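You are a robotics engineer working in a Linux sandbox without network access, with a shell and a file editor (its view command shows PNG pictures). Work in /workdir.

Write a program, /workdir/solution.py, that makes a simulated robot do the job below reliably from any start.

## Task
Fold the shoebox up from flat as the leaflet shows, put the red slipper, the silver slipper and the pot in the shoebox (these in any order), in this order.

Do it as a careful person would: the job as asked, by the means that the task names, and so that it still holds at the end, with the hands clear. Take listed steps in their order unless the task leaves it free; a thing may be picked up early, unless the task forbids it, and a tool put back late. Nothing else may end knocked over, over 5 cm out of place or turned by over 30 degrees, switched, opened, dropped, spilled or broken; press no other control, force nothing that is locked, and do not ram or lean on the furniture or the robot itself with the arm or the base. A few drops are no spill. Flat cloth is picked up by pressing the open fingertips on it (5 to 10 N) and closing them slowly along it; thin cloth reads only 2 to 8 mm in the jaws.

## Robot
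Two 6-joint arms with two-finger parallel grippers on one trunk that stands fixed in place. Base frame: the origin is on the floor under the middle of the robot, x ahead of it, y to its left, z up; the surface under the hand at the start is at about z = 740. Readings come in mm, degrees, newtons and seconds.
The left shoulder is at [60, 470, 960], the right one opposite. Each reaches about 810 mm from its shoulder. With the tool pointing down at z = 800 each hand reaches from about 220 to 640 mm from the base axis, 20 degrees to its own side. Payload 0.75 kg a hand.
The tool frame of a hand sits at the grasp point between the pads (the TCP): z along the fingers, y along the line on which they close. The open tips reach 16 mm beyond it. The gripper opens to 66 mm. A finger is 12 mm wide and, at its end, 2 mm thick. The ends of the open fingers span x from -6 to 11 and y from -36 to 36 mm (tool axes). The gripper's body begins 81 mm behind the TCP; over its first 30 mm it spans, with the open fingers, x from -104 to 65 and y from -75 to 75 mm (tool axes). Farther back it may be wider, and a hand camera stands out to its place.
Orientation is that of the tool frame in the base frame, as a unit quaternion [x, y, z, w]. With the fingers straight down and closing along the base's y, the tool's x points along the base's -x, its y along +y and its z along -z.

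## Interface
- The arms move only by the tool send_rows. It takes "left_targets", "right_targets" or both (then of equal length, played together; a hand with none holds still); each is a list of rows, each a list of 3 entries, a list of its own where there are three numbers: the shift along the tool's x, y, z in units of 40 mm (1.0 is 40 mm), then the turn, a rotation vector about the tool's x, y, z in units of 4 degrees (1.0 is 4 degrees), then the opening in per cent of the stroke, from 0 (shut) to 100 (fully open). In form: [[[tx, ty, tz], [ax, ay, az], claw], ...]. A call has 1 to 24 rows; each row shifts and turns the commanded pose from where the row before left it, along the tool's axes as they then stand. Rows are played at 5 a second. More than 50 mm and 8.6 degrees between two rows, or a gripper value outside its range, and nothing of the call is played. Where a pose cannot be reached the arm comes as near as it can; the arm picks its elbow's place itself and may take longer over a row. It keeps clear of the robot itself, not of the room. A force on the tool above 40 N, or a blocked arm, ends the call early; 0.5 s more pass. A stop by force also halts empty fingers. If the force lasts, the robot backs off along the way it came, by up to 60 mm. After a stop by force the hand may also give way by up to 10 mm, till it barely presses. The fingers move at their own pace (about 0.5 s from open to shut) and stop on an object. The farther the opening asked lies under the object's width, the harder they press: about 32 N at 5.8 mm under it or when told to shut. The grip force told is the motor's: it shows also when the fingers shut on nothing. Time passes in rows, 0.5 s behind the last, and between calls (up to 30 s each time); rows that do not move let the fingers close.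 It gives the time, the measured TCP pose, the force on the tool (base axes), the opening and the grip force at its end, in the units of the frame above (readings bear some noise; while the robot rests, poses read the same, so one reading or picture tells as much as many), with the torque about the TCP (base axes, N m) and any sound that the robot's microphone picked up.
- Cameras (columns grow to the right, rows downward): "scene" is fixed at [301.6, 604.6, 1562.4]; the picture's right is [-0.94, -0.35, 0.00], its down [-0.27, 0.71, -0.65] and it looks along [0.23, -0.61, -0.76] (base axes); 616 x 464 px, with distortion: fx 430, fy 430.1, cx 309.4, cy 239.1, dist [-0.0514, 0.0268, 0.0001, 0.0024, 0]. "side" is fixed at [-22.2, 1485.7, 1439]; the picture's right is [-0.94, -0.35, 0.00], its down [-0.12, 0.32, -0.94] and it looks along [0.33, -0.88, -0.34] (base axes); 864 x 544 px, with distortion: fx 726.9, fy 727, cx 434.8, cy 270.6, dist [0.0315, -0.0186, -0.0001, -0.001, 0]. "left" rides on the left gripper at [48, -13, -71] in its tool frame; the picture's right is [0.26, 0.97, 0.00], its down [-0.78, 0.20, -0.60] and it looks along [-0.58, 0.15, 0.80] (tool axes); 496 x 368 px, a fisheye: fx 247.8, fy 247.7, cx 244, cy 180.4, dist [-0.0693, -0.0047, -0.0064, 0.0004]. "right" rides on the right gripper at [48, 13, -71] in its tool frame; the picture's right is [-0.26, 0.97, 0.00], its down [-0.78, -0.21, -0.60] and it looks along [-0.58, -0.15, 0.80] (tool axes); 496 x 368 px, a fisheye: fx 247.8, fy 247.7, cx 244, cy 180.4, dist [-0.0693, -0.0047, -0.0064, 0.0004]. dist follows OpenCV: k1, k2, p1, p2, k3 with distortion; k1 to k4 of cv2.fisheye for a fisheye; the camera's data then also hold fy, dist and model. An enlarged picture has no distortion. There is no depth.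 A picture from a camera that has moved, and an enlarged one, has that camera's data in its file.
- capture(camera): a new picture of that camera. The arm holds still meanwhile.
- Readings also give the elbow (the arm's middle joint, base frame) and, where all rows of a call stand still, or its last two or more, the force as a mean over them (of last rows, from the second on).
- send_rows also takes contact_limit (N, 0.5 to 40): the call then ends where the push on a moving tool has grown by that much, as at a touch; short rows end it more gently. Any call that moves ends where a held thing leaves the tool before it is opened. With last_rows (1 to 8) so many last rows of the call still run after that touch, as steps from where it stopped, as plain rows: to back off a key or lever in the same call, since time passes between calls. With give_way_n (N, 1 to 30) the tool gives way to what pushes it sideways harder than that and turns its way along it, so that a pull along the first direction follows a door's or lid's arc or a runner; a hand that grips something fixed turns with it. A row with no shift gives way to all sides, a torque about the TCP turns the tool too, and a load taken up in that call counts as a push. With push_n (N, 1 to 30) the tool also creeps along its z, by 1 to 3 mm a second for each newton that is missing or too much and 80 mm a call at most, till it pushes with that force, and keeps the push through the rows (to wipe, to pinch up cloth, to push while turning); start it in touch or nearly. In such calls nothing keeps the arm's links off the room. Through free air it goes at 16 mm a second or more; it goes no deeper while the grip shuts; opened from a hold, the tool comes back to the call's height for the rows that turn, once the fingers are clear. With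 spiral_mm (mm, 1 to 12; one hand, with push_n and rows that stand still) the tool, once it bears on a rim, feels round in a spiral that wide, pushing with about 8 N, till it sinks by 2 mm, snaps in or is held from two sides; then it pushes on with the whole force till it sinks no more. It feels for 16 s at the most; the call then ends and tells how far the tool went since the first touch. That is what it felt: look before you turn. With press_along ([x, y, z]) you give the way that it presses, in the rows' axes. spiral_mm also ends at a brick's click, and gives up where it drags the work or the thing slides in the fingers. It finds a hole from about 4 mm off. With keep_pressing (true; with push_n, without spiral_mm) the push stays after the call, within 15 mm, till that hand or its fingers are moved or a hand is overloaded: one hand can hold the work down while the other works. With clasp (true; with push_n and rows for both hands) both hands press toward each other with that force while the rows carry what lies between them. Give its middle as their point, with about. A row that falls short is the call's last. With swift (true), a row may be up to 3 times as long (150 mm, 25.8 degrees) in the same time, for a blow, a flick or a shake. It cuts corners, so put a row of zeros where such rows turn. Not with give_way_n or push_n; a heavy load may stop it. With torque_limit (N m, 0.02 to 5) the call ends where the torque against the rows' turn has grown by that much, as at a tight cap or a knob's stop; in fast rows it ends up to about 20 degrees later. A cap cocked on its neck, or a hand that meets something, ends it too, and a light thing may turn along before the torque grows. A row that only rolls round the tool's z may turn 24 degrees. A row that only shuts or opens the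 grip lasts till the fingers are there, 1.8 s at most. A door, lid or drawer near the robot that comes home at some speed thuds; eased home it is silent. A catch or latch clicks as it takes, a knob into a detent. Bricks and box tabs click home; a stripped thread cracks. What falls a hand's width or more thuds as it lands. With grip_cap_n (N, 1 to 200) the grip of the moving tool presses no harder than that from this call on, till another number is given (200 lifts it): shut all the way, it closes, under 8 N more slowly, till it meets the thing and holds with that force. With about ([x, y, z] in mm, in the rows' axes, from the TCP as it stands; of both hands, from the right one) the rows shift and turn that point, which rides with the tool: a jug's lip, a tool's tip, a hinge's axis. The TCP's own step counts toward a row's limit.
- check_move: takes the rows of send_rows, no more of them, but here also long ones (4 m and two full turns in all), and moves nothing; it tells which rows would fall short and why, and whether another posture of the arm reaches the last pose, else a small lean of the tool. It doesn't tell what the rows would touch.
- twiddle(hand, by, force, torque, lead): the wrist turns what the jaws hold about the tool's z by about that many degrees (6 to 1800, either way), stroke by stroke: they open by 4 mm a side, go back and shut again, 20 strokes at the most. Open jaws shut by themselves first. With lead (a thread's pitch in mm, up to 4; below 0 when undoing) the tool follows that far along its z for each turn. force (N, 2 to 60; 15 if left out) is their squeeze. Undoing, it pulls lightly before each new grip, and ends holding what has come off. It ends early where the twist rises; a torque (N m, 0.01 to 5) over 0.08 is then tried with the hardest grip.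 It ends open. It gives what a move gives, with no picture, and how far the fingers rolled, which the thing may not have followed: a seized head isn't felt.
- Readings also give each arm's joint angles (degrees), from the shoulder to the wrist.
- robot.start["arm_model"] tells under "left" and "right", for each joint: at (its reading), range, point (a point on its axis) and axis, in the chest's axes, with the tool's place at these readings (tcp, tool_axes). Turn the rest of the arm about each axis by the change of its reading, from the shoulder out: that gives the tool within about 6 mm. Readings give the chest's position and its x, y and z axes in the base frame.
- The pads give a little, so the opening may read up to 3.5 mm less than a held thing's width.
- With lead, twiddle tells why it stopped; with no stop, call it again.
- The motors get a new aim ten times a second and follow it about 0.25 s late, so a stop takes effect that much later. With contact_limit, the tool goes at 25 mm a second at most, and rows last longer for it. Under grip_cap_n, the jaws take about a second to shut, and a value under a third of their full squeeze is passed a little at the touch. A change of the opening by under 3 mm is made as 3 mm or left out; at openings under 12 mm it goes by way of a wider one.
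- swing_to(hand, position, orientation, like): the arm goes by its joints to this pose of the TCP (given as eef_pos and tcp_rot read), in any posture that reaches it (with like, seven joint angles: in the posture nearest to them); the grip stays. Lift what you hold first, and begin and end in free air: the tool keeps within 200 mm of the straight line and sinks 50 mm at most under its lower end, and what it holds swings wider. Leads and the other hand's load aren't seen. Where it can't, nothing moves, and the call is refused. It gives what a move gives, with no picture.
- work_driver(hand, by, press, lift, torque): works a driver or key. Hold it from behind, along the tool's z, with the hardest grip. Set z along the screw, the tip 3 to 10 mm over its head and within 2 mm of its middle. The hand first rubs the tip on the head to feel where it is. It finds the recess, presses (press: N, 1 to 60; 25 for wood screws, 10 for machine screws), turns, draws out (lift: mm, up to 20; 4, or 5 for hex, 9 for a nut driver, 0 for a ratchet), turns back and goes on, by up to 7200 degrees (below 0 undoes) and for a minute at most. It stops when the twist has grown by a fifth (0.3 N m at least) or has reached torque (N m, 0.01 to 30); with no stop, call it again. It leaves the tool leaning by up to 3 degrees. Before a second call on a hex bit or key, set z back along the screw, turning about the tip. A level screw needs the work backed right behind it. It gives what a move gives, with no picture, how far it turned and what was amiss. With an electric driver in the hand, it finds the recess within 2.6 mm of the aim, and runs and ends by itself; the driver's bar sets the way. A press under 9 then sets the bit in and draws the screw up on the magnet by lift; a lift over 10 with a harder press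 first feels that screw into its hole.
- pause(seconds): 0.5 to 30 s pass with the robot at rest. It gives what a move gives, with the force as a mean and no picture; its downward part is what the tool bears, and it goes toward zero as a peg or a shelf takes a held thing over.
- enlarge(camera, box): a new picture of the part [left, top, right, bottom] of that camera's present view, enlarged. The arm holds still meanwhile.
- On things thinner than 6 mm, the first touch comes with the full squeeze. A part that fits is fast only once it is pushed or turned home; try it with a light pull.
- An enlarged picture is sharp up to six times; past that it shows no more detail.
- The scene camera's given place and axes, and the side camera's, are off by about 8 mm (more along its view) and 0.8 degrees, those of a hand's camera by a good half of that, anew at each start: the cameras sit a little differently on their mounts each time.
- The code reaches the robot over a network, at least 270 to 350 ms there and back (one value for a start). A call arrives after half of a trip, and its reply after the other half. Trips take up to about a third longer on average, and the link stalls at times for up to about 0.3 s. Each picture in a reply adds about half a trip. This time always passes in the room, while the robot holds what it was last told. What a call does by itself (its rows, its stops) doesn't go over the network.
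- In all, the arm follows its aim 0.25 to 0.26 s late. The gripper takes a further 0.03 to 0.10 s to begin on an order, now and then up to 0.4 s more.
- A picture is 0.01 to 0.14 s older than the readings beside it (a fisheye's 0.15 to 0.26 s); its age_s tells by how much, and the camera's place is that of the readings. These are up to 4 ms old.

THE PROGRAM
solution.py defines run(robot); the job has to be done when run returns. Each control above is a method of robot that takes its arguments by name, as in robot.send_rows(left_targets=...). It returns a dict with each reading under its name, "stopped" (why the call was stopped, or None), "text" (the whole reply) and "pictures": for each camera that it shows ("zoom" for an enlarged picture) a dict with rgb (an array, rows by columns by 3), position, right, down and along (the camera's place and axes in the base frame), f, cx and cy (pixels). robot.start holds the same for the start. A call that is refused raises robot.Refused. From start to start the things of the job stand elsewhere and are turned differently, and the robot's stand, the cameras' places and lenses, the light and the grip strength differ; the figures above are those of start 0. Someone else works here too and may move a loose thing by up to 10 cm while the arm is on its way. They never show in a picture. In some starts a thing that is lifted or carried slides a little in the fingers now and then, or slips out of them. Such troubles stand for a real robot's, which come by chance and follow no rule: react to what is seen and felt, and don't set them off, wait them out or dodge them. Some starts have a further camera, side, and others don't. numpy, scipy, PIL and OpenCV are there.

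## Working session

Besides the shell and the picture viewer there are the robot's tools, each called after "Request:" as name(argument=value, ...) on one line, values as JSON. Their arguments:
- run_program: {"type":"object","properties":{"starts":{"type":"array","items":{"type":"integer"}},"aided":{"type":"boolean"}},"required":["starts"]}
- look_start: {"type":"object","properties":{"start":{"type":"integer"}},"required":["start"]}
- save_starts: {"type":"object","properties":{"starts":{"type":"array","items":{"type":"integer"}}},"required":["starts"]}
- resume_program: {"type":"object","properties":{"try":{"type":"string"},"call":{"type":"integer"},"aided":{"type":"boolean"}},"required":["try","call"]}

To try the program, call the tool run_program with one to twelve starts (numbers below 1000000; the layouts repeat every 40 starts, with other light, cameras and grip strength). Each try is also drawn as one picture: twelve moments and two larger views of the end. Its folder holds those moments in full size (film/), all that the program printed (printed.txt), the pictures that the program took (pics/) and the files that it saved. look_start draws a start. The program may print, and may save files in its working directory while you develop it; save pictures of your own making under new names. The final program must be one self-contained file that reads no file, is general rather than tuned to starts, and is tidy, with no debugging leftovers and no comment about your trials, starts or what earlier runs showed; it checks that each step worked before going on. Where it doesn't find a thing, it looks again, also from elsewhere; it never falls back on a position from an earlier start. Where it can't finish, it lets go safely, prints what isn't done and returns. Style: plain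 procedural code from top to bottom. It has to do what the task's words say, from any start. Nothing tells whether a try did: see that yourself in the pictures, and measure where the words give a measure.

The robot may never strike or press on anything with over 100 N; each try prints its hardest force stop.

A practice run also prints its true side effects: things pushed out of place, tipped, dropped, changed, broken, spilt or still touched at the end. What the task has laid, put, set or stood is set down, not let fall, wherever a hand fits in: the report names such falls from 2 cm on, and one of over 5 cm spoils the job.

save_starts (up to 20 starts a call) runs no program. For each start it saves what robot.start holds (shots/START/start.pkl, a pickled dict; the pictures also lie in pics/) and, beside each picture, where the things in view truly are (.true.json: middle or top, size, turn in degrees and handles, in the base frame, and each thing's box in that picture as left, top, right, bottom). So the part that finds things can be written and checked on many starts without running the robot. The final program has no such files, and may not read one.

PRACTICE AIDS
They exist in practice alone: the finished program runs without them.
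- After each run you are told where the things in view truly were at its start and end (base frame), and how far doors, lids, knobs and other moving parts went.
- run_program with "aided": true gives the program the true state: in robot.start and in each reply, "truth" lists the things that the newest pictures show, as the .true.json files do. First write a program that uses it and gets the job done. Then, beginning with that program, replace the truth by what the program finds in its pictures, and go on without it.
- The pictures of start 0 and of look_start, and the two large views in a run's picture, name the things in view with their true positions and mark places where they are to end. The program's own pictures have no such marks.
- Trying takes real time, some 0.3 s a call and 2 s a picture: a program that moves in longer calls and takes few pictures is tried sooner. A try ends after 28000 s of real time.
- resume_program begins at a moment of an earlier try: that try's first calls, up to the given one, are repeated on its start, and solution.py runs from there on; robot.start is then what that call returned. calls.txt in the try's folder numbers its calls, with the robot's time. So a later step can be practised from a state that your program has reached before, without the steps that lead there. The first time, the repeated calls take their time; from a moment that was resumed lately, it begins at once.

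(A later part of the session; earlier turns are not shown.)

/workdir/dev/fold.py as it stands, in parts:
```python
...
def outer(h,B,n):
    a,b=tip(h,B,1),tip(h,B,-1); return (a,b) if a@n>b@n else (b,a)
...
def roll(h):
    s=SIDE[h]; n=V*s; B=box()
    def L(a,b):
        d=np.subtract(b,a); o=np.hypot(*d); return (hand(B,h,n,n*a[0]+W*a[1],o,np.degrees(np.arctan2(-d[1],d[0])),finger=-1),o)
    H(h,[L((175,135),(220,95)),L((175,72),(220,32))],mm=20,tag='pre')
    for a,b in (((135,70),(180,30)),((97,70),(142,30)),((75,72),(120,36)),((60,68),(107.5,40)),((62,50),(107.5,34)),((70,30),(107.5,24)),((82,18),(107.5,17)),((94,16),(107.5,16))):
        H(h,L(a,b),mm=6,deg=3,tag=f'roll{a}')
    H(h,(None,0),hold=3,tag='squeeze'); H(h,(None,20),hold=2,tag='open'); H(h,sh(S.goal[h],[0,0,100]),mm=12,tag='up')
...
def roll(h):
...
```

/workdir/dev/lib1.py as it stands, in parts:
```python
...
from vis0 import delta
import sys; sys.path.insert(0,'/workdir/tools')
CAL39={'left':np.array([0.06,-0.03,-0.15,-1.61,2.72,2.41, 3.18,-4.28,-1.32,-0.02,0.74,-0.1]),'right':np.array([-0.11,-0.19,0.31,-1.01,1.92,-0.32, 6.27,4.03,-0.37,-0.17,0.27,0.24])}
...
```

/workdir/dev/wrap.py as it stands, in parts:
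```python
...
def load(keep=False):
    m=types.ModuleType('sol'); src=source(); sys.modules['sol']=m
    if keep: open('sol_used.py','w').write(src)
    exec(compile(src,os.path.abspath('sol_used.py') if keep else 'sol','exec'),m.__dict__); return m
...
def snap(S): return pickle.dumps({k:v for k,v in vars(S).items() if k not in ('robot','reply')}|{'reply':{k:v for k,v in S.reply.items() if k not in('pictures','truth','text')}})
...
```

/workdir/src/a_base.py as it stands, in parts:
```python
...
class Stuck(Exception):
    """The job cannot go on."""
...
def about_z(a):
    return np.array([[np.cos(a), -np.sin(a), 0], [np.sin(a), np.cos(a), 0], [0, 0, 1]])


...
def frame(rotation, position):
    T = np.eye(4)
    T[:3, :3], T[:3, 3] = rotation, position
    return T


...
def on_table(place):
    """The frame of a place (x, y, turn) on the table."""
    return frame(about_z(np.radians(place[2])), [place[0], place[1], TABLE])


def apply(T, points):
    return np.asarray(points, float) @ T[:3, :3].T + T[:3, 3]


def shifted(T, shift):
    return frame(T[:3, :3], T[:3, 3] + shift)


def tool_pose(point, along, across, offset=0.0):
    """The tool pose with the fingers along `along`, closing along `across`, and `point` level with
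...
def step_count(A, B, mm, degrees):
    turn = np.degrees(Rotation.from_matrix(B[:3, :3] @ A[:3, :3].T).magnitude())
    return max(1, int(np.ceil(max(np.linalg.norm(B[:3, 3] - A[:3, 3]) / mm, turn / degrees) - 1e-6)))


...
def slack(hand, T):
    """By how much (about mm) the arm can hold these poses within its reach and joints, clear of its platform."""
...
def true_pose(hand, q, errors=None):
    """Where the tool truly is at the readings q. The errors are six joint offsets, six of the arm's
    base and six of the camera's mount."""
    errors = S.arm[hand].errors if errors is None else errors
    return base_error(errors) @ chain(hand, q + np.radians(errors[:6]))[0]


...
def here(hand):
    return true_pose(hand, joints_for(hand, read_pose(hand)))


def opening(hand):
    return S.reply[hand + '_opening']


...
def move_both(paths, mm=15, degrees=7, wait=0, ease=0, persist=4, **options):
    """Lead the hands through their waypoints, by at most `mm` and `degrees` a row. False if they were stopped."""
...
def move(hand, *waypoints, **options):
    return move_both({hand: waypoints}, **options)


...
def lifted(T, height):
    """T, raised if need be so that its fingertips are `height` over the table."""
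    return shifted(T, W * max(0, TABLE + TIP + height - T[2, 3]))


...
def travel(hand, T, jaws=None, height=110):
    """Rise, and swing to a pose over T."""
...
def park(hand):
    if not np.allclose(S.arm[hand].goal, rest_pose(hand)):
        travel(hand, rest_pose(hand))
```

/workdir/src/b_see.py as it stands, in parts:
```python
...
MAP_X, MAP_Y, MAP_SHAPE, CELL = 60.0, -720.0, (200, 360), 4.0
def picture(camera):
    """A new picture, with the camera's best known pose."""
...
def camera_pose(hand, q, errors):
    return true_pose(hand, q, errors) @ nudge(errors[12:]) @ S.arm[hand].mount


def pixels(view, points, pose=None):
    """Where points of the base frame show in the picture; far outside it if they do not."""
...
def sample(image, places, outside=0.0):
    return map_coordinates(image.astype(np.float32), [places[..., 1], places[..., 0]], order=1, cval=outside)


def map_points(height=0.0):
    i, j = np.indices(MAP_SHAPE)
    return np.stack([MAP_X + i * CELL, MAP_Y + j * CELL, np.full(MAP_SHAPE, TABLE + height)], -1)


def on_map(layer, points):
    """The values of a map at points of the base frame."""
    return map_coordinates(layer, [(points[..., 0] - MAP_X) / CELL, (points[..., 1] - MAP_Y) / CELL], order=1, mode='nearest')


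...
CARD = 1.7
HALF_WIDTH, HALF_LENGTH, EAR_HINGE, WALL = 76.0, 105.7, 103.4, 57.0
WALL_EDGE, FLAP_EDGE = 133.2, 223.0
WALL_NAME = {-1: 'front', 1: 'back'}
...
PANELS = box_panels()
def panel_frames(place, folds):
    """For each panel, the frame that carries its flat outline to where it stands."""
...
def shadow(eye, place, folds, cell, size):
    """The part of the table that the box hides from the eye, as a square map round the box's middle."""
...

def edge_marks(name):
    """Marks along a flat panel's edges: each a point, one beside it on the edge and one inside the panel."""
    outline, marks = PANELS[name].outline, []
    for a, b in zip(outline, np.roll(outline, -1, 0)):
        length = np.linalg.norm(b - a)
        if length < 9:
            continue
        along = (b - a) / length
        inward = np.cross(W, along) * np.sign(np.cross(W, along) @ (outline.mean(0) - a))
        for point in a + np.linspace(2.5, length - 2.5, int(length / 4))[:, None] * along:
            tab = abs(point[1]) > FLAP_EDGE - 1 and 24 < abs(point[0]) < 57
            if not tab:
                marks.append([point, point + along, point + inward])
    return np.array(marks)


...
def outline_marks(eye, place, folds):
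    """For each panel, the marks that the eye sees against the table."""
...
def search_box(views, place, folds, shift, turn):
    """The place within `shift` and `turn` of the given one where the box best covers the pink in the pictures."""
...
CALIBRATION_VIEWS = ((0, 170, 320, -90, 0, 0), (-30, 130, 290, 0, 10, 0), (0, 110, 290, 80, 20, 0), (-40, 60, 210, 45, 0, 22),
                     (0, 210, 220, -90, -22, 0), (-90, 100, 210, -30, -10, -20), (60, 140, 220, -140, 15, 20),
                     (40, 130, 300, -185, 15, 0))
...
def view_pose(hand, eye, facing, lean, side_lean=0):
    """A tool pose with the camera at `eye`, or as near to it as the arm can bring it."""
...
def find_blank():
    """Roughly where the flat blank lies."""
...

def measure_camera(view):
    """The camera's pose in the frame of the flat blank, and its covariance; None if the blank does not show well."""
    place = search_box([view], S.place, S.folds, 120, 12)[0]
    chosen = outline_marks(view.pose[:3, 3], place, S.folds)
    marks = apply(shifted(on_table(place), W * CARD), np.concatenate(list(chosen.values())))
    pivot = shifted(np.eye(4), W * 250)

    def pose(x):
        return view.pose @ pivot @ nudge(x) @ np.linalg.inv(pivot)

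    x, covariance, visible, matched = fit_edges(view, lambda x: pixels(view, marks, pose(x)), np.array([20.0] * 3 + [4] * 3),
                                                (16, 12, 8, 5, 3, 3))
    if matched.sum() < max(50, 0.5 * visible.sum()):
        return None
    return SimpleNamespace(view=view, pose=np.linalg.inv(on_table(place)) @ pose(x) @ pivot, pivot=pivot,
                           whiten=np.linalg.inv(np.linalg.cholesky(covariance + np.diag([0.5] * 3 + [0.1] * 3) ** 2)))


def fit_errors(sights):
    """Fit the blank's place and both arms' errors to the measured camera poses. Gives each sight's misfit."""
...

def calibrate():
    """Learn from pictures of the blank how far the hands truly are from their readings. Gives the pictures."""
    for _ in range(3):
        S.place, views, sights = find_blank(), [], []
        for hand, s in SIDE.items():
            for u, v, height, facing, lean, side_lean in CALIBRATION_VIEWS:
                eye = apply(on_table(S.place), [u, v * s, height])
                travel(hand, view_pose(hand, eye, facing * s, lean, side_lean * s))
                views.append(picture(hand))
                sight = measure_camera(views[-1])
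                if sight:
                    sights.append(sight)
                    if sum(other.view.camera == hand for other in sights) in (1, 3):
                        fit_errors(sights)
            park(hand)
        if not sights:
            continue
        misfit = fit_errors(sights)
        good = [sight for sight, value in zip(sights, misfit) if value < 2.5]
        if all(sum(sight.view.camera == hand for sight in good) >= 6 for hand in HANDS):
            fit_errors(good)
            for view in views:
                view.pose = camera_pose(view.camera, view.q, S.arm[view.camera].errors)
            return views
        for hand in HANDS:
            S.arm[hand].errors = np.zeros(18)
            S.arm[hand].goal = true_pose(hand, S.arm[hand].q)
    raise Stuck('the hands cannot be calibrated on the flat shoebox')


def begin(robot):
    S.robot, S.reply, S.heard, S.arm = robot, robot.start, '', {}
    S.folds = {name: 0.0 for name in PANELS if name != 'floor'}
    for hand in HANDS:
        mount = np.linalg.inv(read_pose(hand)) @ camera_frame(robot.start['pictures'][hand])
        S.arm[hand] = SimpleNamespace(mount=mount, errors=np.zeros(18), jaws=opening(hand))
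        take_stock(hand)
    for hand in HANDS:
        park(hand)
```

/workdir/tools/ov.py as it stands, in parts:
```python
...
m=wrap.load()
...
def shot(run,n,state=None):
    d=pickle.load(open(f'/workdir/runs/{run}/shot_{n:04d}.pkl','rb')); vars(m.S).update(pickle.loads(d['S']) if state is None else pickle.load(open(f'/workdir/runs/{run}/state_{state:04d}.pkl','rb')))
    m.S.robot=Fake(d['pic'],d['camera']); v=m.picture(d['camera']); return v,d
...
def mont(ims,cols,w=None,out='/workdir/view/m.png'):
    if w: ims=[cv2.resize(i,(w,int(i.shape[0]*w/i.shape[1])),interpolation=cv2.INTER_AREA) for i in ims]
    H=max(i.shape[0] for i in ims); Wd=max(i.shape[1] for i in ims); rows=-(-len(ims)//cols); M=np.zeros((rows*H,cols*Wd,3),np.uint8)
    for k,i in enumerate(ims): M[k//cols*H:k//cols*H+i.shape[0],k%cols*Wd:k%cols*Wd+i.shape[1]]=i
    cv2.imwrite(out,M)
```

View /workdir/view/m.png

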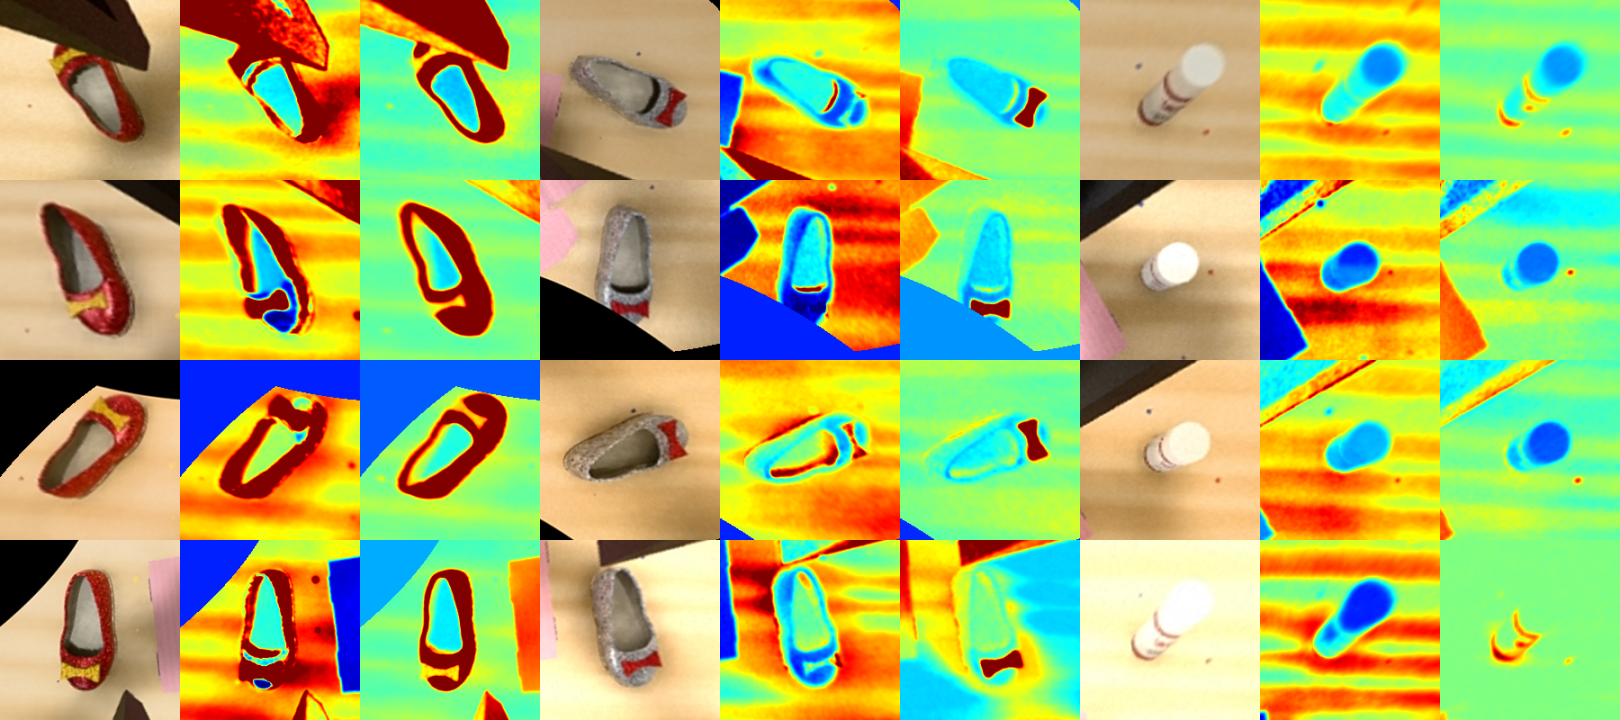

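```bash
cd /workdir; python3 - <<'E'
p='src/b_see.py'; s=open(p).read()
old=s[s.index('def measure_camera(view):'):s.index('    chosen = outline_marks(view.pose[:3, 3], place, S.folds)')]
new='''def measure_camera(view, place, radii):
    """The camera's pose in the frame of the flat blank, and its covariance; None if the blank does not show well."""
    view.pose = camera_pose(view.camera, view.q, S.arm[view.camera].errors)
'''
s=s.replace(old,new)
s=s.replace('''np.array([20.0] * 3 + [4] * 3),
                                                (16, 12, 8, 5, 3, 3))''','''np.repeat([1.2, 0.25], 3) * radii[0], radii)''')
old=s[s.index('def calibrate():'):s.index('def begin(robot):')]
new='''def calibrate():
    """Learn from pictures of the blank how far the hands truly are from their readings. Gives the pictures."""
    for _ in range(3):
        S.place, views, sights = find_blank(), [], []
        for hand, s in SIDE.items():
            for u, v, height, facing, lean, side_lean in CALIBRATION_VIEWS:
                eye = apply(on_table(S.place), [u, v * s, height])
                travel(hand, view_pose(hand, eye, facing * s, lean, side_lean * s))
                views.append(picture(hand))
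                sight = measure_camera(views[-1], search_box(views[-1:], S.place, S.folds, 120, 12)[0], (16, 12, 8, 5, 3, 3))
                if sight:
                    sights.append(sight)
                    if sum(other.view.camera == hand for other in sights) in (1, 3):
                        fit_errors(sights)
            park(hand)
        for _ in range(2):
            good = [sight for sight, misfit in zip(sights, fit_errors(sights)) if misfit < 2.5] if sights else []
            if good:
                fit_errors(good)
            sights = list(filter(None, (measure_camera(view, S.place, (8, 5, 3, 3)) for view in views)))
        if all(sum(sight.view.camera == hand for sight in good) >= 6 for hand in HANDS):
            return views
        for hand in HANDS:
            S.arm[hand].errors = np.zeros(18)
            S.arm[hand].goal = true_pose(hand, S.arm[hand].q)
    raise Stuck('the hands cannot be calibrated on the flat shoebox')


def map_table(views):
    """Map how far each point lies inside the table's near edge, and how far it lies from the leaflet."""
    points = map_points()
    blank = box_cover(points, S.place, S.folds, W * 1e5) > 0
    near = np.linalg.norm(points[..., :2] - S.place[:2], axis=-1) < 380
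    wood, bright = [], []
    for view in views:
        place = pixels(view, points)
        lit = sample(view.lit, place) > 0.99
        yellow, red = sample(view.light[..., 1] - view.light[..., 2], place), sample(view.light[..., 0], place)
        if (blank & lit).any():
            pink = np.median(yellow[blank & lit])
            wood.append(np.where(lit, (yellow - pink) / (np.percentile(yellow[near & lit], 75) - pink), -1))
            bright.append(np.where(lit, red - np.median(red[near & lit]), -1.15))
    wood, bright = np.sort(wood, 0)[-2], np.sort(bright, 0)[-3]
    y = np.arange(-500, 500, 10.0)

    def step_at(edge):
        line = np.stack([edge[0] + edge[1] * y, y], -1)
        return np.minimum(on_map(bright, line + [8, 0]) - on_map(bright, line - [8, 0]), 0.3).mean()

    x, slope = max(((x, slope) for x in range(130, 400, 2) for slope in np.arange(-0.1, 0.1, 0.005)), key=step_at)
    S.inside_table = points[..., 0] - x - slope * points[..., 1]
    other = (wood < 0.5) & (wood > -1) & (points[..., 0] > S.place[0]) & (cv2.dilate(np.uint8(blank), disc(1)) == 0)
    _, labels, stats, _ = cv2.connectedComponentsWithStats(cv2.morphologyEx(np.uint8(other), cv2.MORPH_OPEN, disc(7)))
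    large = 1 + np.flatnonzero(stats[1:, cv2.CC_STAT_AREA] * CELL ** 2 > 15000)
    leaflet = cv2.dilate(np.uint8(np.isin(labels, large)), disc(3)) & other
    S.off_leaflet = (distance_transform_edt(1 - leaflet) - distance_transform_edt(leaflet)) * CELL
    for hand in HANDS:
        S.arm[hand].clear_view = np.sum([view.lit for view in views if view.camera == hand], 0) >= 2


'''
s=s.replace(old,new)
s=s.replace('''def edge_marks(name):''','''def box_cover(points, place, folds, eye):
    """Whether the box hides these points of the table from the eye."""
    cells = np.moveaxis(points[..., :2] - place[:2], -1, 0) / 2 + 250
    return map_coordinates(shadow(eye, place, folds, 2.0, 500), cells, order=0)


def edge_marks(name):''')
s=s.replace('''def map_points(height=0.0):
    i, j = np.indices(MAP_SHAPE)
    return np.stack([MAP_X + i * CELL, MAP_Y + j * CELL, np.full(MAP_SHAPE, TABLE + height)], -1)''','''def disc(radius):
    return cv2.getStructuringElement(cv2.MORPH_ELLIPSE, (2 * radius + 1, 2 * radius + 1))


def map_points():
    i, j = np.indices(MAP_SHAPE)
    return np.stack([MAP_X + i * CELL, MAP_Y + j * CELL, np.full(MAP_SHAPE, TABLE)], -1)''')
open(p,'w').write(s)
E
cat > /tmp/t.py <<'E'
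import sys; sys.path.insert(0,'/workdir/tools')
from ov import *
ims=[]
# start 29: second pass
views=[shot('033_start29',n,43)[0] for n in list(range(11,26,2))+list(range(28,43,2))]
m.S.place=np.array([260.,-16,-10]); sights=[]
for v in views:
    v.pose=m.camera_pose(v.camera,v.q,m.S.arm[v.camera].errors)
    s=m.measure_camera(v,m.search_box([v],m.S.place,m.S.folds,120,12)[0],(16,12,8,5,3,3))
    if s:
        sights.append(s)
        if sum(o.view.camera==v.camera for o in sights) in (1,3): m.fit_errors(sights)
for _ in range(2):
    r=m.fit_errors(sights); print(r); good=[s for s,x in zip(sights,r) if x<2.5]; m.fit_errors(good)
    sights=list(filter(None,(m.measure_camera(v,m.S.place,(8,5,3,3)) for v in views)))
print(m.fit_errors(sights),m.S.place,m.S.arm['right'].errors)
maps={}
for s in (29,0,2,8,10,12,13,17,24,33,37,39):
    if s!=29:
        views=pickle.load(open(f'/workdir/runs/033_start{s}/views.pkl','rb')); vars(m.S).update(pickle.load(open(f'/workdir/runs/033_start{s}/state_0043.pkl','rb')))
    m.map_table(views); maps[s]=wrap.snap(m.S)
    P=m.map_points(); st=[]
    for v in views:
        px=m.pixels(v,P); c=np.stack([m.sample(v.lens['rgb'][...,k],px,np.nan) for k in range(3)],-1); c[m.sample(v.lit,px)<.5]=np.nan; st.append(c)
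    med=np.nan_to_num(np.nanmedian(st,0)).astype(np.uint8)
    med[abs(m.S.inside_table)<2.1]=(0,0,255); med[(m.S.off_leaflet>0)&(m.S.off_leaflet<5)]=(0,160,0)
    im=np.ascontiguousarray(med[::-1,::-1,::-1]); cv2.putText(im,str(s),(4,16),0,.6,(0,255,255),2); ims.append(im)
pickle.dump(maps,open('/workdir/dev/maps.pkl','wb'))
mont(ims,4)
E
time python3 /tmp/t.py 2>&1 | grep -v -i -E 'warn|nanmed'
```

```text
[ 0.4  0.5  0.4  0.6  0.5  0.3  0.6  0.5  1.   7.5  1.4 13.6  0.5  1.1  1.6]
[0.5 0.4 0.4 0.6 0.5 0.3 0.6 0.5 0.3 2.1 1.  0.8 0.5 0.4 0.5 0.4]
[0.5 0.4 0.4 0.6 0.5 0.3 0.6 0.5 0.3 1.5 1.  0.8 0.5 0.4 0.5 0.3] [254.9 -19.9 -10. ] [-0.9 -0.  -0.2  3.3  1.7  1.5  3.  -3.2  0.4 -0.  -0.1 -0.2  0.9 -2.6  2.8  0.4 -0.1  0.1]
real	0m22.687s
user	0m21.613s
sys	0m0.885s
```

View /workdir/view/m.png

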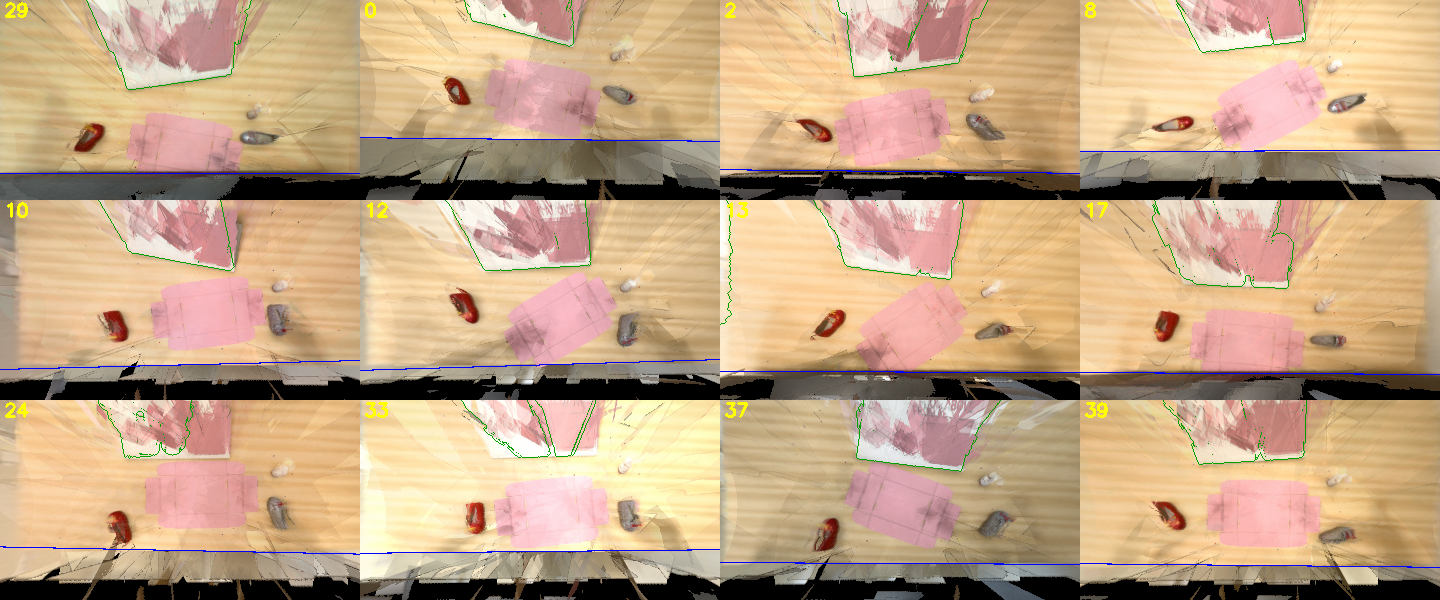

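```bash
cd /workdir; python3 - <<'E'
p='src/b_see.py'; s=open(p).read()
old=s[s.index('def map_table(views):'):s.index('    for hand in HANDS:\n        S.arm[hand].clear_view')]
new='''def map_table(views):
    """Map how far each point lies inside the table's near edge, and how far it lies from the leaflet."""
    points = map_points()
    blank = box_cover(points, S.place, S.folds, W * 1e5) > 0
    near = np.linalg.norm(points[..., :2] - S.place[:2], axis=-1) < 380
    layers = []
    for view in views:
        place = pixels(view, points)
        lit = sample(view.lit, place) > 0.99
        red, green, blue = (sample(view.light[..., k], place) for k in range(3))
        if (blank & lit).any():
            yellow = green - blue - np.median((green - blue)[blank & lit])
            layer = [yellow / np.percentile(yellow[near & lit], 75), red - np.median(red[near & lit])]
            layers.append(np.ma.array(layer, mask=[~lit, ~lit]))
    wood, bright = np.ma.median(np.ma.array(layers), 0).filled(-1)
    y = np.arange(-500, 500, 10.0)

    def likeness(edge):
        line = np.stack([edge[0] + edge[1] * y, y], -1)
        inside, outside = on_map(bright, line + [5, 0]), on_map(bright, line - [5, 0])
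        return (np.minimum(inside - outside, 0.3) * (inside > -0.45)).mean() + edge[0] / 1000

    x, slope = max(((x, slope) for x in range(130, int(S.place[0]) - 60, 2) for slope in np.arange(-0.1, 0.1, 0.005)), key=likeness)
    S.inside_table = points[..., 0] - x - slope * points[..., 1]
    other = (wood < 0.55) & (wood > -1) & (points[..., 0] > S.place[0]) & (cv2.dilate(np.uint8(blank), disc(1)) == 0)
    _, labels, stats, _ = cv2.connectedComponentsWithStats(cv2.morphologyEx(np.uint8(other), cv2.MORPH_OPEN, disc(7)))
    large = 1 + np.flatnonzero(stats[1:, cv2.CC_STAT_AREA] * CELL ** 2 > 15000)
    leaflet = cv2.dilate(np.uint8(np.isin(labels, large)), disc(5)) & other
    S.off_leaflet = (distance_transform_edt(1 - leaflet) - distance_transform_edt(leaflet)) * CELL
'''
s=s.replace(old,new); open(p,'w').write(s)
E
time python3 /tmp/t.py 2>&1 | grep -v -i -E 'warn|nanmed' | tail -1
```

```text
[0.5 0.4 0.4 0.6 0.5 0.3 0.6 0.5 0.3 1.5 1.  0.8 0.5 0.4 0.5 0.3] [254.9 -19.9 -10. ] [-0.9 -0.  -0.2  3.3  1.7  1.5  3.  -3.2  0.4 -0.  -0.1 -0.2  0.9 -2.6  2.8  0.4 -0.1  0.1]
real	0m22.714s
user	0m22.453s
sys	0m0.432s
```

View /workdir/view/m.png

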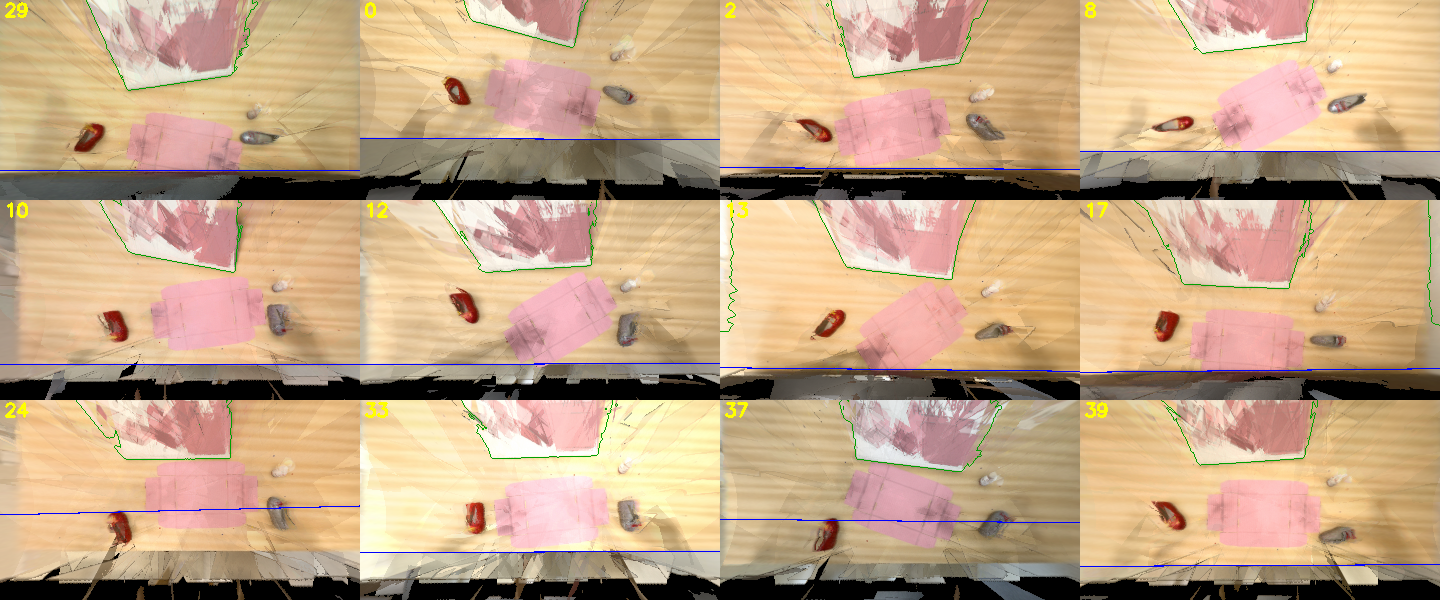

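```bash
cd /workdir; python3 - <<'E'
p='src/b_see.py'; s=open(p).read()
old=s[s.index('    def likeness(edge):'):s.index('    S.inside_table =')]
new='''    def step_at(edge):
        line = np.stack([edge[0] + edge[1] * y, y], -1)
        return np.percentile(on_map(bright + 0.25 * wood, line + [5, 0]) - on_map(bright + 0.25 * wood, line - [5, 0]), 35)

    edges = np.array([(x, slope) for x in range(130, int(S.place[0]) - 60, 2) for slope in np.arange(-0.1, 0.1, 0.005)])
    steps = np.array([step_at(edge) for edge in edges])
    farthest = edges[steps >= min(0.09, steps.max()), 0].max()
    x, slope = edges[np.argmax(steps * (edges[:, 0] > farthest - 14))]
    if S.__dict__.get('dbg'): print(x, round(slope,3), steps[edges[:,0]>farthest-14].max().round(2), steps[edges[:,0]>x+20].max().round(2))
'''
s=s.replace(old,new); open(p,'w').write(s)
E
sed -i 's/    m.map_table(views);/    m.S.dbg=1; m.map_table(views); del m.S.dbg;/' /tmp/t.py; python3 /tmp/t.py 2>&1 | grep -v -i -E 'warn|nanmed' | tail -12; sed -i "/S.__dict__.get('dbg')/d" src/b_see.py
```

```text
[ 0.4  0.5  0.4  0.6  0.5  0.3  0.6  0.5  1.   7.5  1.4 13.6  0.5  1.1  1.6]
[0.5 0.4 0.4 0.6 0.5 0.3 0.6 0.5 0.3 2.1 1.  0.8 0.5 0.4 0.5 0.4]
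[0.5 0.4 0.4 0.6 0.5 0.3 0.6 0.5 0.3 1.5 1.  0.8 0.5 0.4 0.5 0.3] [254.9 -19.9 -10. ] [-0.9 -0.  -0.2  3.3  1.7  1.5  3.  -3.2  0.4 -0.  -0.1 -0.2  0.9 -2.6  2.8  0.4 -0.1  0.1]
Traceback (most recent call last):
  File "/tmp/t.py", line 21, in <module>
    m.S.dbg=1; m.map_table(views); del m.S.dbg; maps[s]=wrap.snap(m.S)
               ~~~~~~~~~~~^^^^^^^
  File "sol", line 691, in map_table
ValueError: zero-size array to reduction operation maximum which has no identity
```

```bash
cd /workdir; sed -i "s/^    x, slope = edges\[np.argmax.*/&\n    print(x, round(slope,3), steps[edges[:,0]>farthest-14].max().round(2), steps[edges[:,0]>x+24].max(initial=0).round(2)) #DBG/" src/b_see.py; python3 /tmp/t.py 2>&1 | grep -v -i -E 'warn|nanmed' | tail -12; sed -i "/#DBG/d" src/b_see.py
```

```text
172.0 0.0 0.41 0.0
302.0 0.005 0.37 0.01
180.0 0.0 0.43 0.02
252.0 -0.005 0.34 0.01
196.0 0.0 0.33 0.01
200.0 -0.005 0.27 0.01
176.0 -0.005 0.38 0.02
172.0 0.005 0.33 0.02
254.0 -0.005 0.22 0.01
250.0 -0.005 0.36 0.0
206.0 -0.005 0.18 0.02
194.0 -0.005 0.26 0.02
```

```bash
cd /workdir; sed -i 's/min(0.09, steps.max())/min(0.07, steps.max())/' src/b_see.py
cat > src/d_fold.py <<'E'
# ---------------------------------------------------------------- folding

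WALL_GRIP, EAR_GRIP, EAR_GRIP_HEIGHT = 55.0, 50.0, 40.0
PIN_FORCE, DRAG_FORCE = 16.0, 10.0
# The tips of the inner and the outer finger, as (v, z), that roll an end wall in.
ROLL = (((175, 135), (220, 95)), ((175, 72), (220, 32)), ((135, 74), (180, 30)), ((97, 74), (142, 30)), ((75, 74), (120, 36)),
        ((62, 66), (108.5, 38)), ((64, 50), (108.5, 32)), ((70, 34), (108, 24)), ((82, 20), (107.5, 18)),
        ((84.7, 6.5), (109.5, 10)))


def jaw_pose(hand, out, tip, jaws, tilt=0):
    """In the box frame: the jaws close along `out`, the outer fingertip at `tip` and lower by `tilt`."""
    along, across = -W * cos(tilt) - out * sin(tilt), out * cos(tilt) - W * sin(tilt)
    way_round = np.sign(np.cross(across, along) @ (-SIDE[hand] * V if out[0] else -U))
    return tool_pose(tip, along, across * way_round, way_round * jaws / 2)


def pin_pose(hand, u, v, lean):
    """In the box frame: shut fingers on the flat card, leaning to their own side, the camera toward the other."""
    s = SIDE[hand]
    return tool_pose([u, v * s, CARD + 6 * sin(lean)], -W * cos(lean) - V * s * sin(lean), -U * s)


def edge_pose(hand, out, reach, height):
    aside = V * SIDE[hand] * WALL_GRIP * abs(out[0])
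    return jaw_pose(hand, out, out * reach + aside + W * height, OPEN, 4)


def wall_pose(hand, out, angle, jaws):
    """The outer fingertip behind a long wall that stands at this angle."""
    if angle < 84:
        height = np.interp(angle, [8, 30, 45, 60, 84], [2, 22, 31, 35, 42])
        reach = WALL * cos(angle) - 0.1 * (WALL * sin(angle) - height) - 2
    else:
        reach, height = 44 * cos(angle) + sin(angle) - 1, 44 * sin(angle) - cos(angle) + 1
    return jaw_pose(hand, out, out * (HALF_WIDTH + reach) + V * SIDE[hand] * WALL_GRIP + W * height, jaws)


def ear_pose(hand, across, angle, turn=None, height=EAR_GRIP_HEIGHT):
    """The jaws astride an ear that stands at this angle."""
    s = SIDE[hand]
    swung, turned = (about_z(np.radians(a) * across * s) for a in (angle, angle if turn is None else turn))
    return tool_pose([across * HALF_WIDTH, s * EAR_HINGE, height] + swung @ [across, s * EAR_GRIP, 0], -W, turned @ U * across * s)


def roll_pose(hand, inner, outer):
    """The pose and the opening that put the fingertips at these places."""
    out, (along, up) = V * SIDE[hand], np.subtract(outer, inner)
    jaws = np.hypot(along, up)
    return jaw_pose(hand, out, out * outer[0] + W * outer[1], jaws, np.degrees(np.arctan2(-up, along))), jaws


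def at_box(pose, jaws=None, force=None):
    return way(on_table(S.place) @ pose, jaws, force)


def fingertip(hand, out):
    """Where the outer fingertip is, as its distance along `out` and its height."""
    tips = apply(np.linalg.inv(on_table(S.place)) @ here(hand), [[0, side * opening(hand) / 2, TIP] for side in (1, -1)])
    tip = max(tips, key=lambda tip: tip @ out)
    return tip @ out, tip[2]


def astray(hand):
    return np.linalg.norm(here(hand)[:3, 3] - S.arm[hand].goal[:3, 3])


def press_on(poses, force):
    """Set shut fingers on the box and keep them pressing."""
    targets = {hand: on_table(S.place) @ pose for hand, pose in poses.items()}
    targets = {hand: T for hand, T in targets.items() if not S.arm[hand].force.any() or step_count(S.arm[hand].goal, T, 10, 5) > 1}
    for hand, T in targets.items():
        travel(hand, T, 3)
    if targets:
        move_both({hand: [way(shifted(T, W * 15))] for hand, T in targets.items()}, mm=20)
        move_both({hand: [way(T), way(force=-W * force)] for hand, T in targets.items()}, mm=5)


def withdraw(hand, *waypoints):
    """Stop pushing, pass the waypoints and rise."""
    move(hand, way(force=NO_FORCE), *waypoints, mm=12, grip_cap_n=200)
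    move(hand, way(lifted(S.arm[hand].goal, 110)), mm=22)


def lift_edge(hand, out, edge, span):
    """Lift the raw edge of a flat panel on one fingertip, first a little and then by 22 mm. True if it stays on."""
    down, inward, level = -6 * W, -8 * on_table(S.place)[:3, :3] @ out, 0

    def at(reach, height, force=None):
        return at_box(edge_pose(hand, out, reach, level + height), force=force)

    travel(hand, at(edge + 9, 0)[0], OPEN)
    move(hand, at(edge + 9, 10), mm=20)
    for squeeze in (2, 5):
        move(hand, way(jaws=OPEN), way(), way(), at(edge + 8, 6), mm=12, grip_cap_n=200)
        move(hand, at(edge + 7, 0), way(force=down), mm=2.5)
        level = np.clip(fingertip(hand, out)[1], -4, 4)
        move(hand, at(edge - 2, 0, down + inward), at(edge - 1, 0, down), mm=2.5)
        move(hand, way(jaws=0), wait=4, grip_cap_n=squeeze)
        move(hand, way(force=NO_FORCE))
        move(hand, at(edge - 1, 0.3), mm=0.1, ease=8)
        if squeeze == 2:
            for height in (1.5, 3, 4.5, 6):
                reach, reached = fingertip(hand, out)
                if reached > level + 2.8 or opening(hand) < 18 or reach < edge - 12:
                    break
                move(hand, at(edge - 1, height), mm=0.5)
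    move(hand, *(at(edge - 1 - z * z / span / 2 - 0.15 * z, z) for z in (2, 4, 7, 10, 14, 18, 22)), mm=2)
    S.level = level
    return opening(hand) > 6


def fold_wall(hand, across):
    """Raise a long wall and crease it so far that it springs back to upright."""
    name, out = WALL_NAME[across], U * across
    angle, S.level = S.folds[name], 0
    if angle < 10:
        if not lift_edge(hand, out, WALL_EDGE, WALL):
            return withdraw(hand, way(jaws=OPEN))
        angle, jaws = 32, max(30, opening(hand) - 2)
    else:
        jaws = 45
        beside = shifted(wall_pose(hand, out, min(angle, 85), jaws), out * 12 - W * 4 * (angle < 45))
        travel(hand, at_box(beside)[0], jaws)
        move(hand, at_box(beside))
    if S.creased[name] and S.folds[name] > 60:
        S.creased[name] = min(168, S.creased[name] + (90 - S.folds[name]) / 0.75)
    else:
        S.creased[name] = 155

    def arc(first, last):
        angles = np.linspace(first, last, int(abs(last - first) / 8) + 2)
        return [at_box(shifted(wall_pose(hand, out, a, o), W * S.level), o)
                for a, o in zip(angles, np.interp(angles, [45, 95], [jaws, 26]))]

    if move(hand, *arc(min(angle, 85), S.creased[name]), mm=8, grip_cap_n=200):
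        push = 4
        for _ in range(5):
            reach, height = fingertip(hand, out)
            missing = S.creased[name] - np.degrees(np.arcsin(np.clip((height - S.level - 1.9) / 44, -1, 1))) * -1 - 180
            if missing < 1 or push >= 30:
                break
            push = min(30, push + min(8, 1 + missing))
            if not move(hand, way(force=-W * push), wait=1):
                break
    withdraw(hand, *arc(S.creased[name] - 10, 80), at_box(shifted(wall_pose(hand, out, 80, 26), out * 4)))
    S.folds[name] = 89


def fold_ear(hand, across):
    """Pinch an ear and turn it in, so far that it springs back to lie across the end."""
    name = f'{hand} {WALL_NAME[across]} ear'
    angle = S.folds[name]
    astride = at_box(ear_pose(hand, across, angle, max(angle, -15)))[0]
    travel(hand, astride, 50)
    move(hand, way(astride))
    angle = max(angle, -15)
    move(hand, at_box(ear_pose(hand, across, angle), 0), mm=8, wait=2, grip_cap_n=200)
    move(hand, *(at_box(ear_pose(hand, across, a)) for a in np.r_[np.arange(angle, 155, 8), 160, 160]), mm=10, degrees=8.1)
    withdraw(hand, *(at_box(ear_pose(hand, across, a)) for a in range(156, 95, -7)), at_box(ear_pose(hand, across, 90), 24), way())
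    S.folds[name] = 82


def raise_end(hand):
    """Stand the end flap up and pull the outer wall up by it. True if the flap was caught."""
    out = V * SIDE[hand]
    if not lift_edge(hand, out, FLAP_EDGE, 90):
        withdraw(hand, way(jaws=OPEN))
        return False
    jaws = max(20, opening(hand) - 2)

    def at(reach, height, jaws):
        return at_box(jaw_pose(hand, out, out * reach + W * height, jaws), jaws)

    def carried(first, last):
        return [at(106 + WALL * cos(a), 36 + WALL * sin(a), 0) for a in np.linspace(first, last, 9)]

    move(hand, at(212, 32, jaws), at(204, 42, jaws), at(194, 48, jaws), mm=5, grip_cap_n=200)
    move(hand, at(182, 44, 35), at(172, 40, 25), at(167, 36, 14), mm=8)
    move(hand, at(163, 36, 0), wait=2)
    move(hand, *carried(0, 88), mm=6)
    move(hand, *carried(88, 50), way(jaws=30), way(), mm=10)
    move(hand, way(shifted(S.arm[hand].goal, W * 45)), mm=12)
    return True


def roll_end(hand):
    """Push the outer wall upright, roll the inner wall over the ears and squeeze its tabs home."""
    out = V * SIDE[hand]
    poses = [at_box(*roll_pose(hand, *tips)) for tips in ROLL]
    S.heard = ''
    move(hand, *poses[:2], mm=20, grip_cap_n=200)
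    for first, last in ((2, 6), (6, 8), (8, 10)):
        if not move(hand, *poses[first:last], mm=6, degrees=3) or astray(hand) > 14:
            break
    else:
        move(hand, *(at_box(jaw_pose(hand, out, out * 109 + W * 10, jaws, -8), jaws) for jaws in (20, 16, 12, 8, 4, 0)), mm=2, wait=3)
        if opening(hand) < 10:
            S.folds.update({f'{hand} outer': 90, f'{hand} top': 90, f'{hand} inner': 90})
    withdraw(hand, at_box(jaw_pose(hand, out, out * 113 + W * 20, 24), 24))


def fold_end(hand, _):
    if raise_end(hand):
        roll_end(hand)


E
cat > src/e_plan.py <<'E'
# ---------------------------------------------------------------- where to do each step

PLACES = np.array([(x, y, turn) for x in range(280, 521, 10) for y in range(-200, 201, 10) for turn in range(-30, 31, 10)], float)
PLACE_FRAMES = np.array([on_table(place) for place in PLACES])
FLOOR_CORNERS = PANELS['floor'].outline


def footprint(folds):
    """Points round the box, in its own frame."""
    corners = np.concatenate([apply(T, PANELS[name].outline) for name, T in panel_frames(np.zeros(3), folds).items()])
    hull = cv2.convexHull(corners[:, :2].astype(np.float32))[:, 0]
    rim = np.concatenate([np.linspace(a, b, 4, endpoint=False) for a, b in zip(hull, np.roll(hull, -1, 0))])
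    return np.c_[rim, np.zeros(len(rim))]


def option(hand, pin, poses, support, reach=()):
    """One way to do a step: the working hand, the other's pin and the poses that must be in reach, the points
    that must lie over the table, and where the fingers reach beyond the box."""
    poses = [(hand, pose) for pose in poses] + [(OTHER[hand], pin)]
    return SimpleNamespace(hand=hand, pin=pin, poses=poses, support=np.array(support), reach=np.reshape(reach, (-1, 3)))


def wall_step(across):
    name, out, options = WALL_NAME[across], U * across, []
    for hand, s in SIDE.items():
        pin = pin_pose(OTHER[hand], -45 * across, 22, 20)
        poses = [edge_pose(hand, out, WALL_EDGE + 9, 0), wall_pose(hand, out, 90, 26), wall_pose(hand, out, 160, 26)]
        tip = out * (WALL_EDGE + 14) + V * s * WALL_GRIP
        options.append(option(hand, pin, poses, [tip, [-60, 50, 0], [-60, -50, 0]], [tip + out * 5]))
    return SimpleNamespace(name=f'the {name} wall', act=fold_wall, across=across, options=options, bounds={name: (85, 101)},
                           result={name: 90, f'left {name} ear': -25, f'right {name} ear': -25})


def ear_step(hand, across):
    name = f'{hand} {WALL_NAME[across]} ear'
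    poses = [ear_pose(hand, across, angle) for angle in (-25, 45, 90, 125, 160)]
    options = [option(hand, pin_pose(OTHER[hand], 0, 50, 17), poses, FLOOR_CORNERS * 0.8, [poses[0][:3, 3] + U * across * 30])]
    return SimpleNamespace(name=f'the {name}', act=fold_ear, across=across, options=options, bounds={name: (60, 115)}, result={name: 82})


def end_step(hand):
    out = V * SIDE[hand]
    poses = [edge_pose(hand, out, FLAP_EDGE + 9, 0), jaw_pose(hand, out, out * 106 + W * 93, 0), jaw_pose(hand, out, out * 109 + W * 10, 25, -8)]
    poses += [roll_pose(hand, *tips)[0] for tips in ROLL[::3]]
    tip = out * (FLAP_EDGE + 30)
    options = [option(hand, pin_pose(OTHER[hand], 0, 50, 17), poses, [*FLOOR_CORNERS * 0.8, tip - U * 25], [tip + U * 25, tip - U * 25])]
    result = {f'{hand} outer': 90, f'{hand} top': 90, f'{hand} inner': 90}
    return SimpleNamespace(name=f'the {hand} end wall', act=fold_end, across=0, options=options, result=result,
                           bounds={name: (75, 105) for name in result})


def packing_step():
    poses = [(hand, tool_pose([0, v * s, 8], -W, V)) for hand, s in SIDE.items() for v in (55, 25)]
    options = [SimpleNamespace(poses=poses, support=FLOOR_CORNERS, reach=np.zeros((0, 3)))]
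    return SimpleNamespace(name='packing', options=options, result={})


def all_steps():
    """The steps in the leaflet's order, each with the points round the box before it."""
    steps = [wall_step(1), wall_step(-1), *(ear_step(hand, across) for hand in HANDS for across in (-1, 1)),
             end_step('right'), end_step('left'), packing_step()]
    folds = dict(S.folds)
    for step in steps:
        step.rim = footprint(folds)
        folds.update(step.result)
        step.margin = margins(step, PLACE_FRAMES).max(0)
    return steps


def least_on(layer, frames, points):
    return on_map(layer, np.swapaxes(frames[:, :3, :3] @ points.T + frames[:, :3, 3:], 1, 2)).min(1)


def margins(step, frames):
    """For each option of the step and each place of the box, by how much (about mm) it can be done there."""
    return np.array([np.min([*(slack(hand, frames @ pose) for hand, pose in way_to.poses),
                             least_on(S.inside_table, frames, way_to.support),
                             least_on(S.off_leaflet, frames, np.r_[step.rim, way_to.reach]) - 6], 0) for way_to in step.options])


def margins_here(step):
    return margins(step, on_table(S.place)[None])[:, 0]


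def best_place(steps, place):
    """The place that suits the first step, and as many of the next ones as may be."""
    margin = np.minimum.accumulate([step.margin for step in steps])
    count = max(1, (margin.max(1) >= 12).sum())
    way_there = np.linalg.norm((PLACES - place) * [1, 1, 3], axis=1)
    return PLACES[np.argmax(np.minimum(margin[count - 1], 30) - 0.03 * way_there)]


def route(start, end, rim):
    """Places from start to end, curving toward the robot as far as needed to keep off the leaflet."""
    shares = np.linspace(0, 1, 13)[:, None]
    routes = [start + (end - start) * shares - U * bow * np.sin(np.pi * shares) ** 0.7 for bow in (0, 15, 30, 50)]
    room = [least_on(S.off_leaflet, np.array([on_table(place) for place in places[2:-1]]), rim).min() for places in routes]
    return routes[np.argmax(np.minimum(room, 10))]


def drag_box(end):
    """Slide the box over the table under the fingertips of both hands."""
    places, poses = route(S.place, end, footprint(S.folds)), {}
    frames = np.array([on_table(place) for place in places])
    for hand in HANDS:
        flat = max(abs(S.folds[f'{hand} {name}']) for name in ('outer', 'top', 'inner')) < 6
        spots = [(u, 50, 17) for u in (0, -35, 35)]
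        spots += [(u, v, lean) for u in (0, -40, 40) for v in (145, 195) for lean in (10, 20)] * flat

        def merit(spot):
            pose = pin_pose(hand, *spot)
            room = min(slack(hand, frames @ pose).min(), least_on(S.inside_table, frames, pose[None, :3, 3]).min() - 15)
            return min(room, 20) - 0.02 * (abs(spot[1] - 145) + abs(spot[0]) + spot[2])

        poses[hand] = pin_pose(hand, *max(spots, key=merit))
    for hand in HANDS:
        if S.arm[hand].goal[1, 3] * SIDE[hand] < 300:
            park(hand)
    press_on(poses, DRAG_FORCE)
    move_both({hand: [way(T @ pose) for T in frames] for hand, pose in poses.items()}, mm=9, degrees=2.5)
    move_both({hand: [way(force=NO_FORCE), way(lifted(S.arm[hand].goal, 15)), way(lifted(S.arm[hand].goal, 110))] for hand in HANDS}, mm=18)
    S.place = end.copy()


E
cat > /tmp/t.py <<'E'
import sys; sys.path.insert(0,'/workdir/tools')
from ov import *
import time
maps=pickle.load(open('/workdir/dev/maps.pkl','rb'))
for s,b in maps.items():
    vars(m.S).update(pickle.loads(b)); t=time.time(); steps=m.all_steps(); out=f'{s} {m.S.place.round()} '
    for i,st in enumerate(steps):
        if m.margins_here(st).max()<3:
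            m.S.place=m.best_place(steps[i:],m.S.place); out+=f' ->{m.S.place.astype(int)}'
        x=m.margins_here(st); out+=f' {x.max():.0f}'+('LR'[x.argmax()] if len(x)>1 else '')
    print(out,round(time.time()-t,1))
E
python3 /tmp/t.py
```

```text
29 [255. -20. -10.]  ->[320 -60 -10] 31R ->[360 -30  20] 21R 12 27 14 11 14 18 19 0.6
0 [466. -13. -12.]  ->[410 -60 -20] 25R ->[420 -10  30] 13R 12 23 ->[400 -40  10] 23 17 23 23 ->[400   0   0] 18 0.5
2 [349.  28.  12.]  28L ->[360 -20  20] 21R 12 39 17 16 17 20 26 0.5
8 [434. -39.  27.]  ->[400 -30 -20] 20R 21L 39 ->[370 -20  10] 22 26 24 44 38 21 0.5
10 [ 404. -115.    8.]  5R ->[370 -30  20] 29R 12 28 16 14 16 19 14 0.5
12 [379. -82.  30.]  ->[380   0  20] 12L 40R 12 38 27 ->[350 -10  10] 30 46 38 32 0.6
13 [336. -49.  34.]  ->[360  30  20] 13L 21R 12 33 31 ->[350 -10  10] 30 46 38 32 0.7
17 [278.  49.  -5.]  ->[320 110  10] 30L ->[360 -20  20] 14R 12 14 17 ->[330 -20  10] 32 43 36 32 0.8
24 [479. -89.   1.]  ->[400 -30 -20] 20R 21L 39 ->[370 -20  10] 22 26 24 42 38 21 0.8
33 [410. -48.   6.]  ->[400 -30 -20] 20R 21L 39 ->[370 -20  10] 22 26 24 45 38 21 0.6
37 [437. -12. -20.]  ->[380  10  20] 13L 37R 12 36 30 ->[350 -10  10] 30 46 38 32 0.5
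39 [404. -17.  -1.]  ->[380   0  20] 12L 40R 12 38 27 ->[350 -10  10] 30 46 38 32 0.5
```

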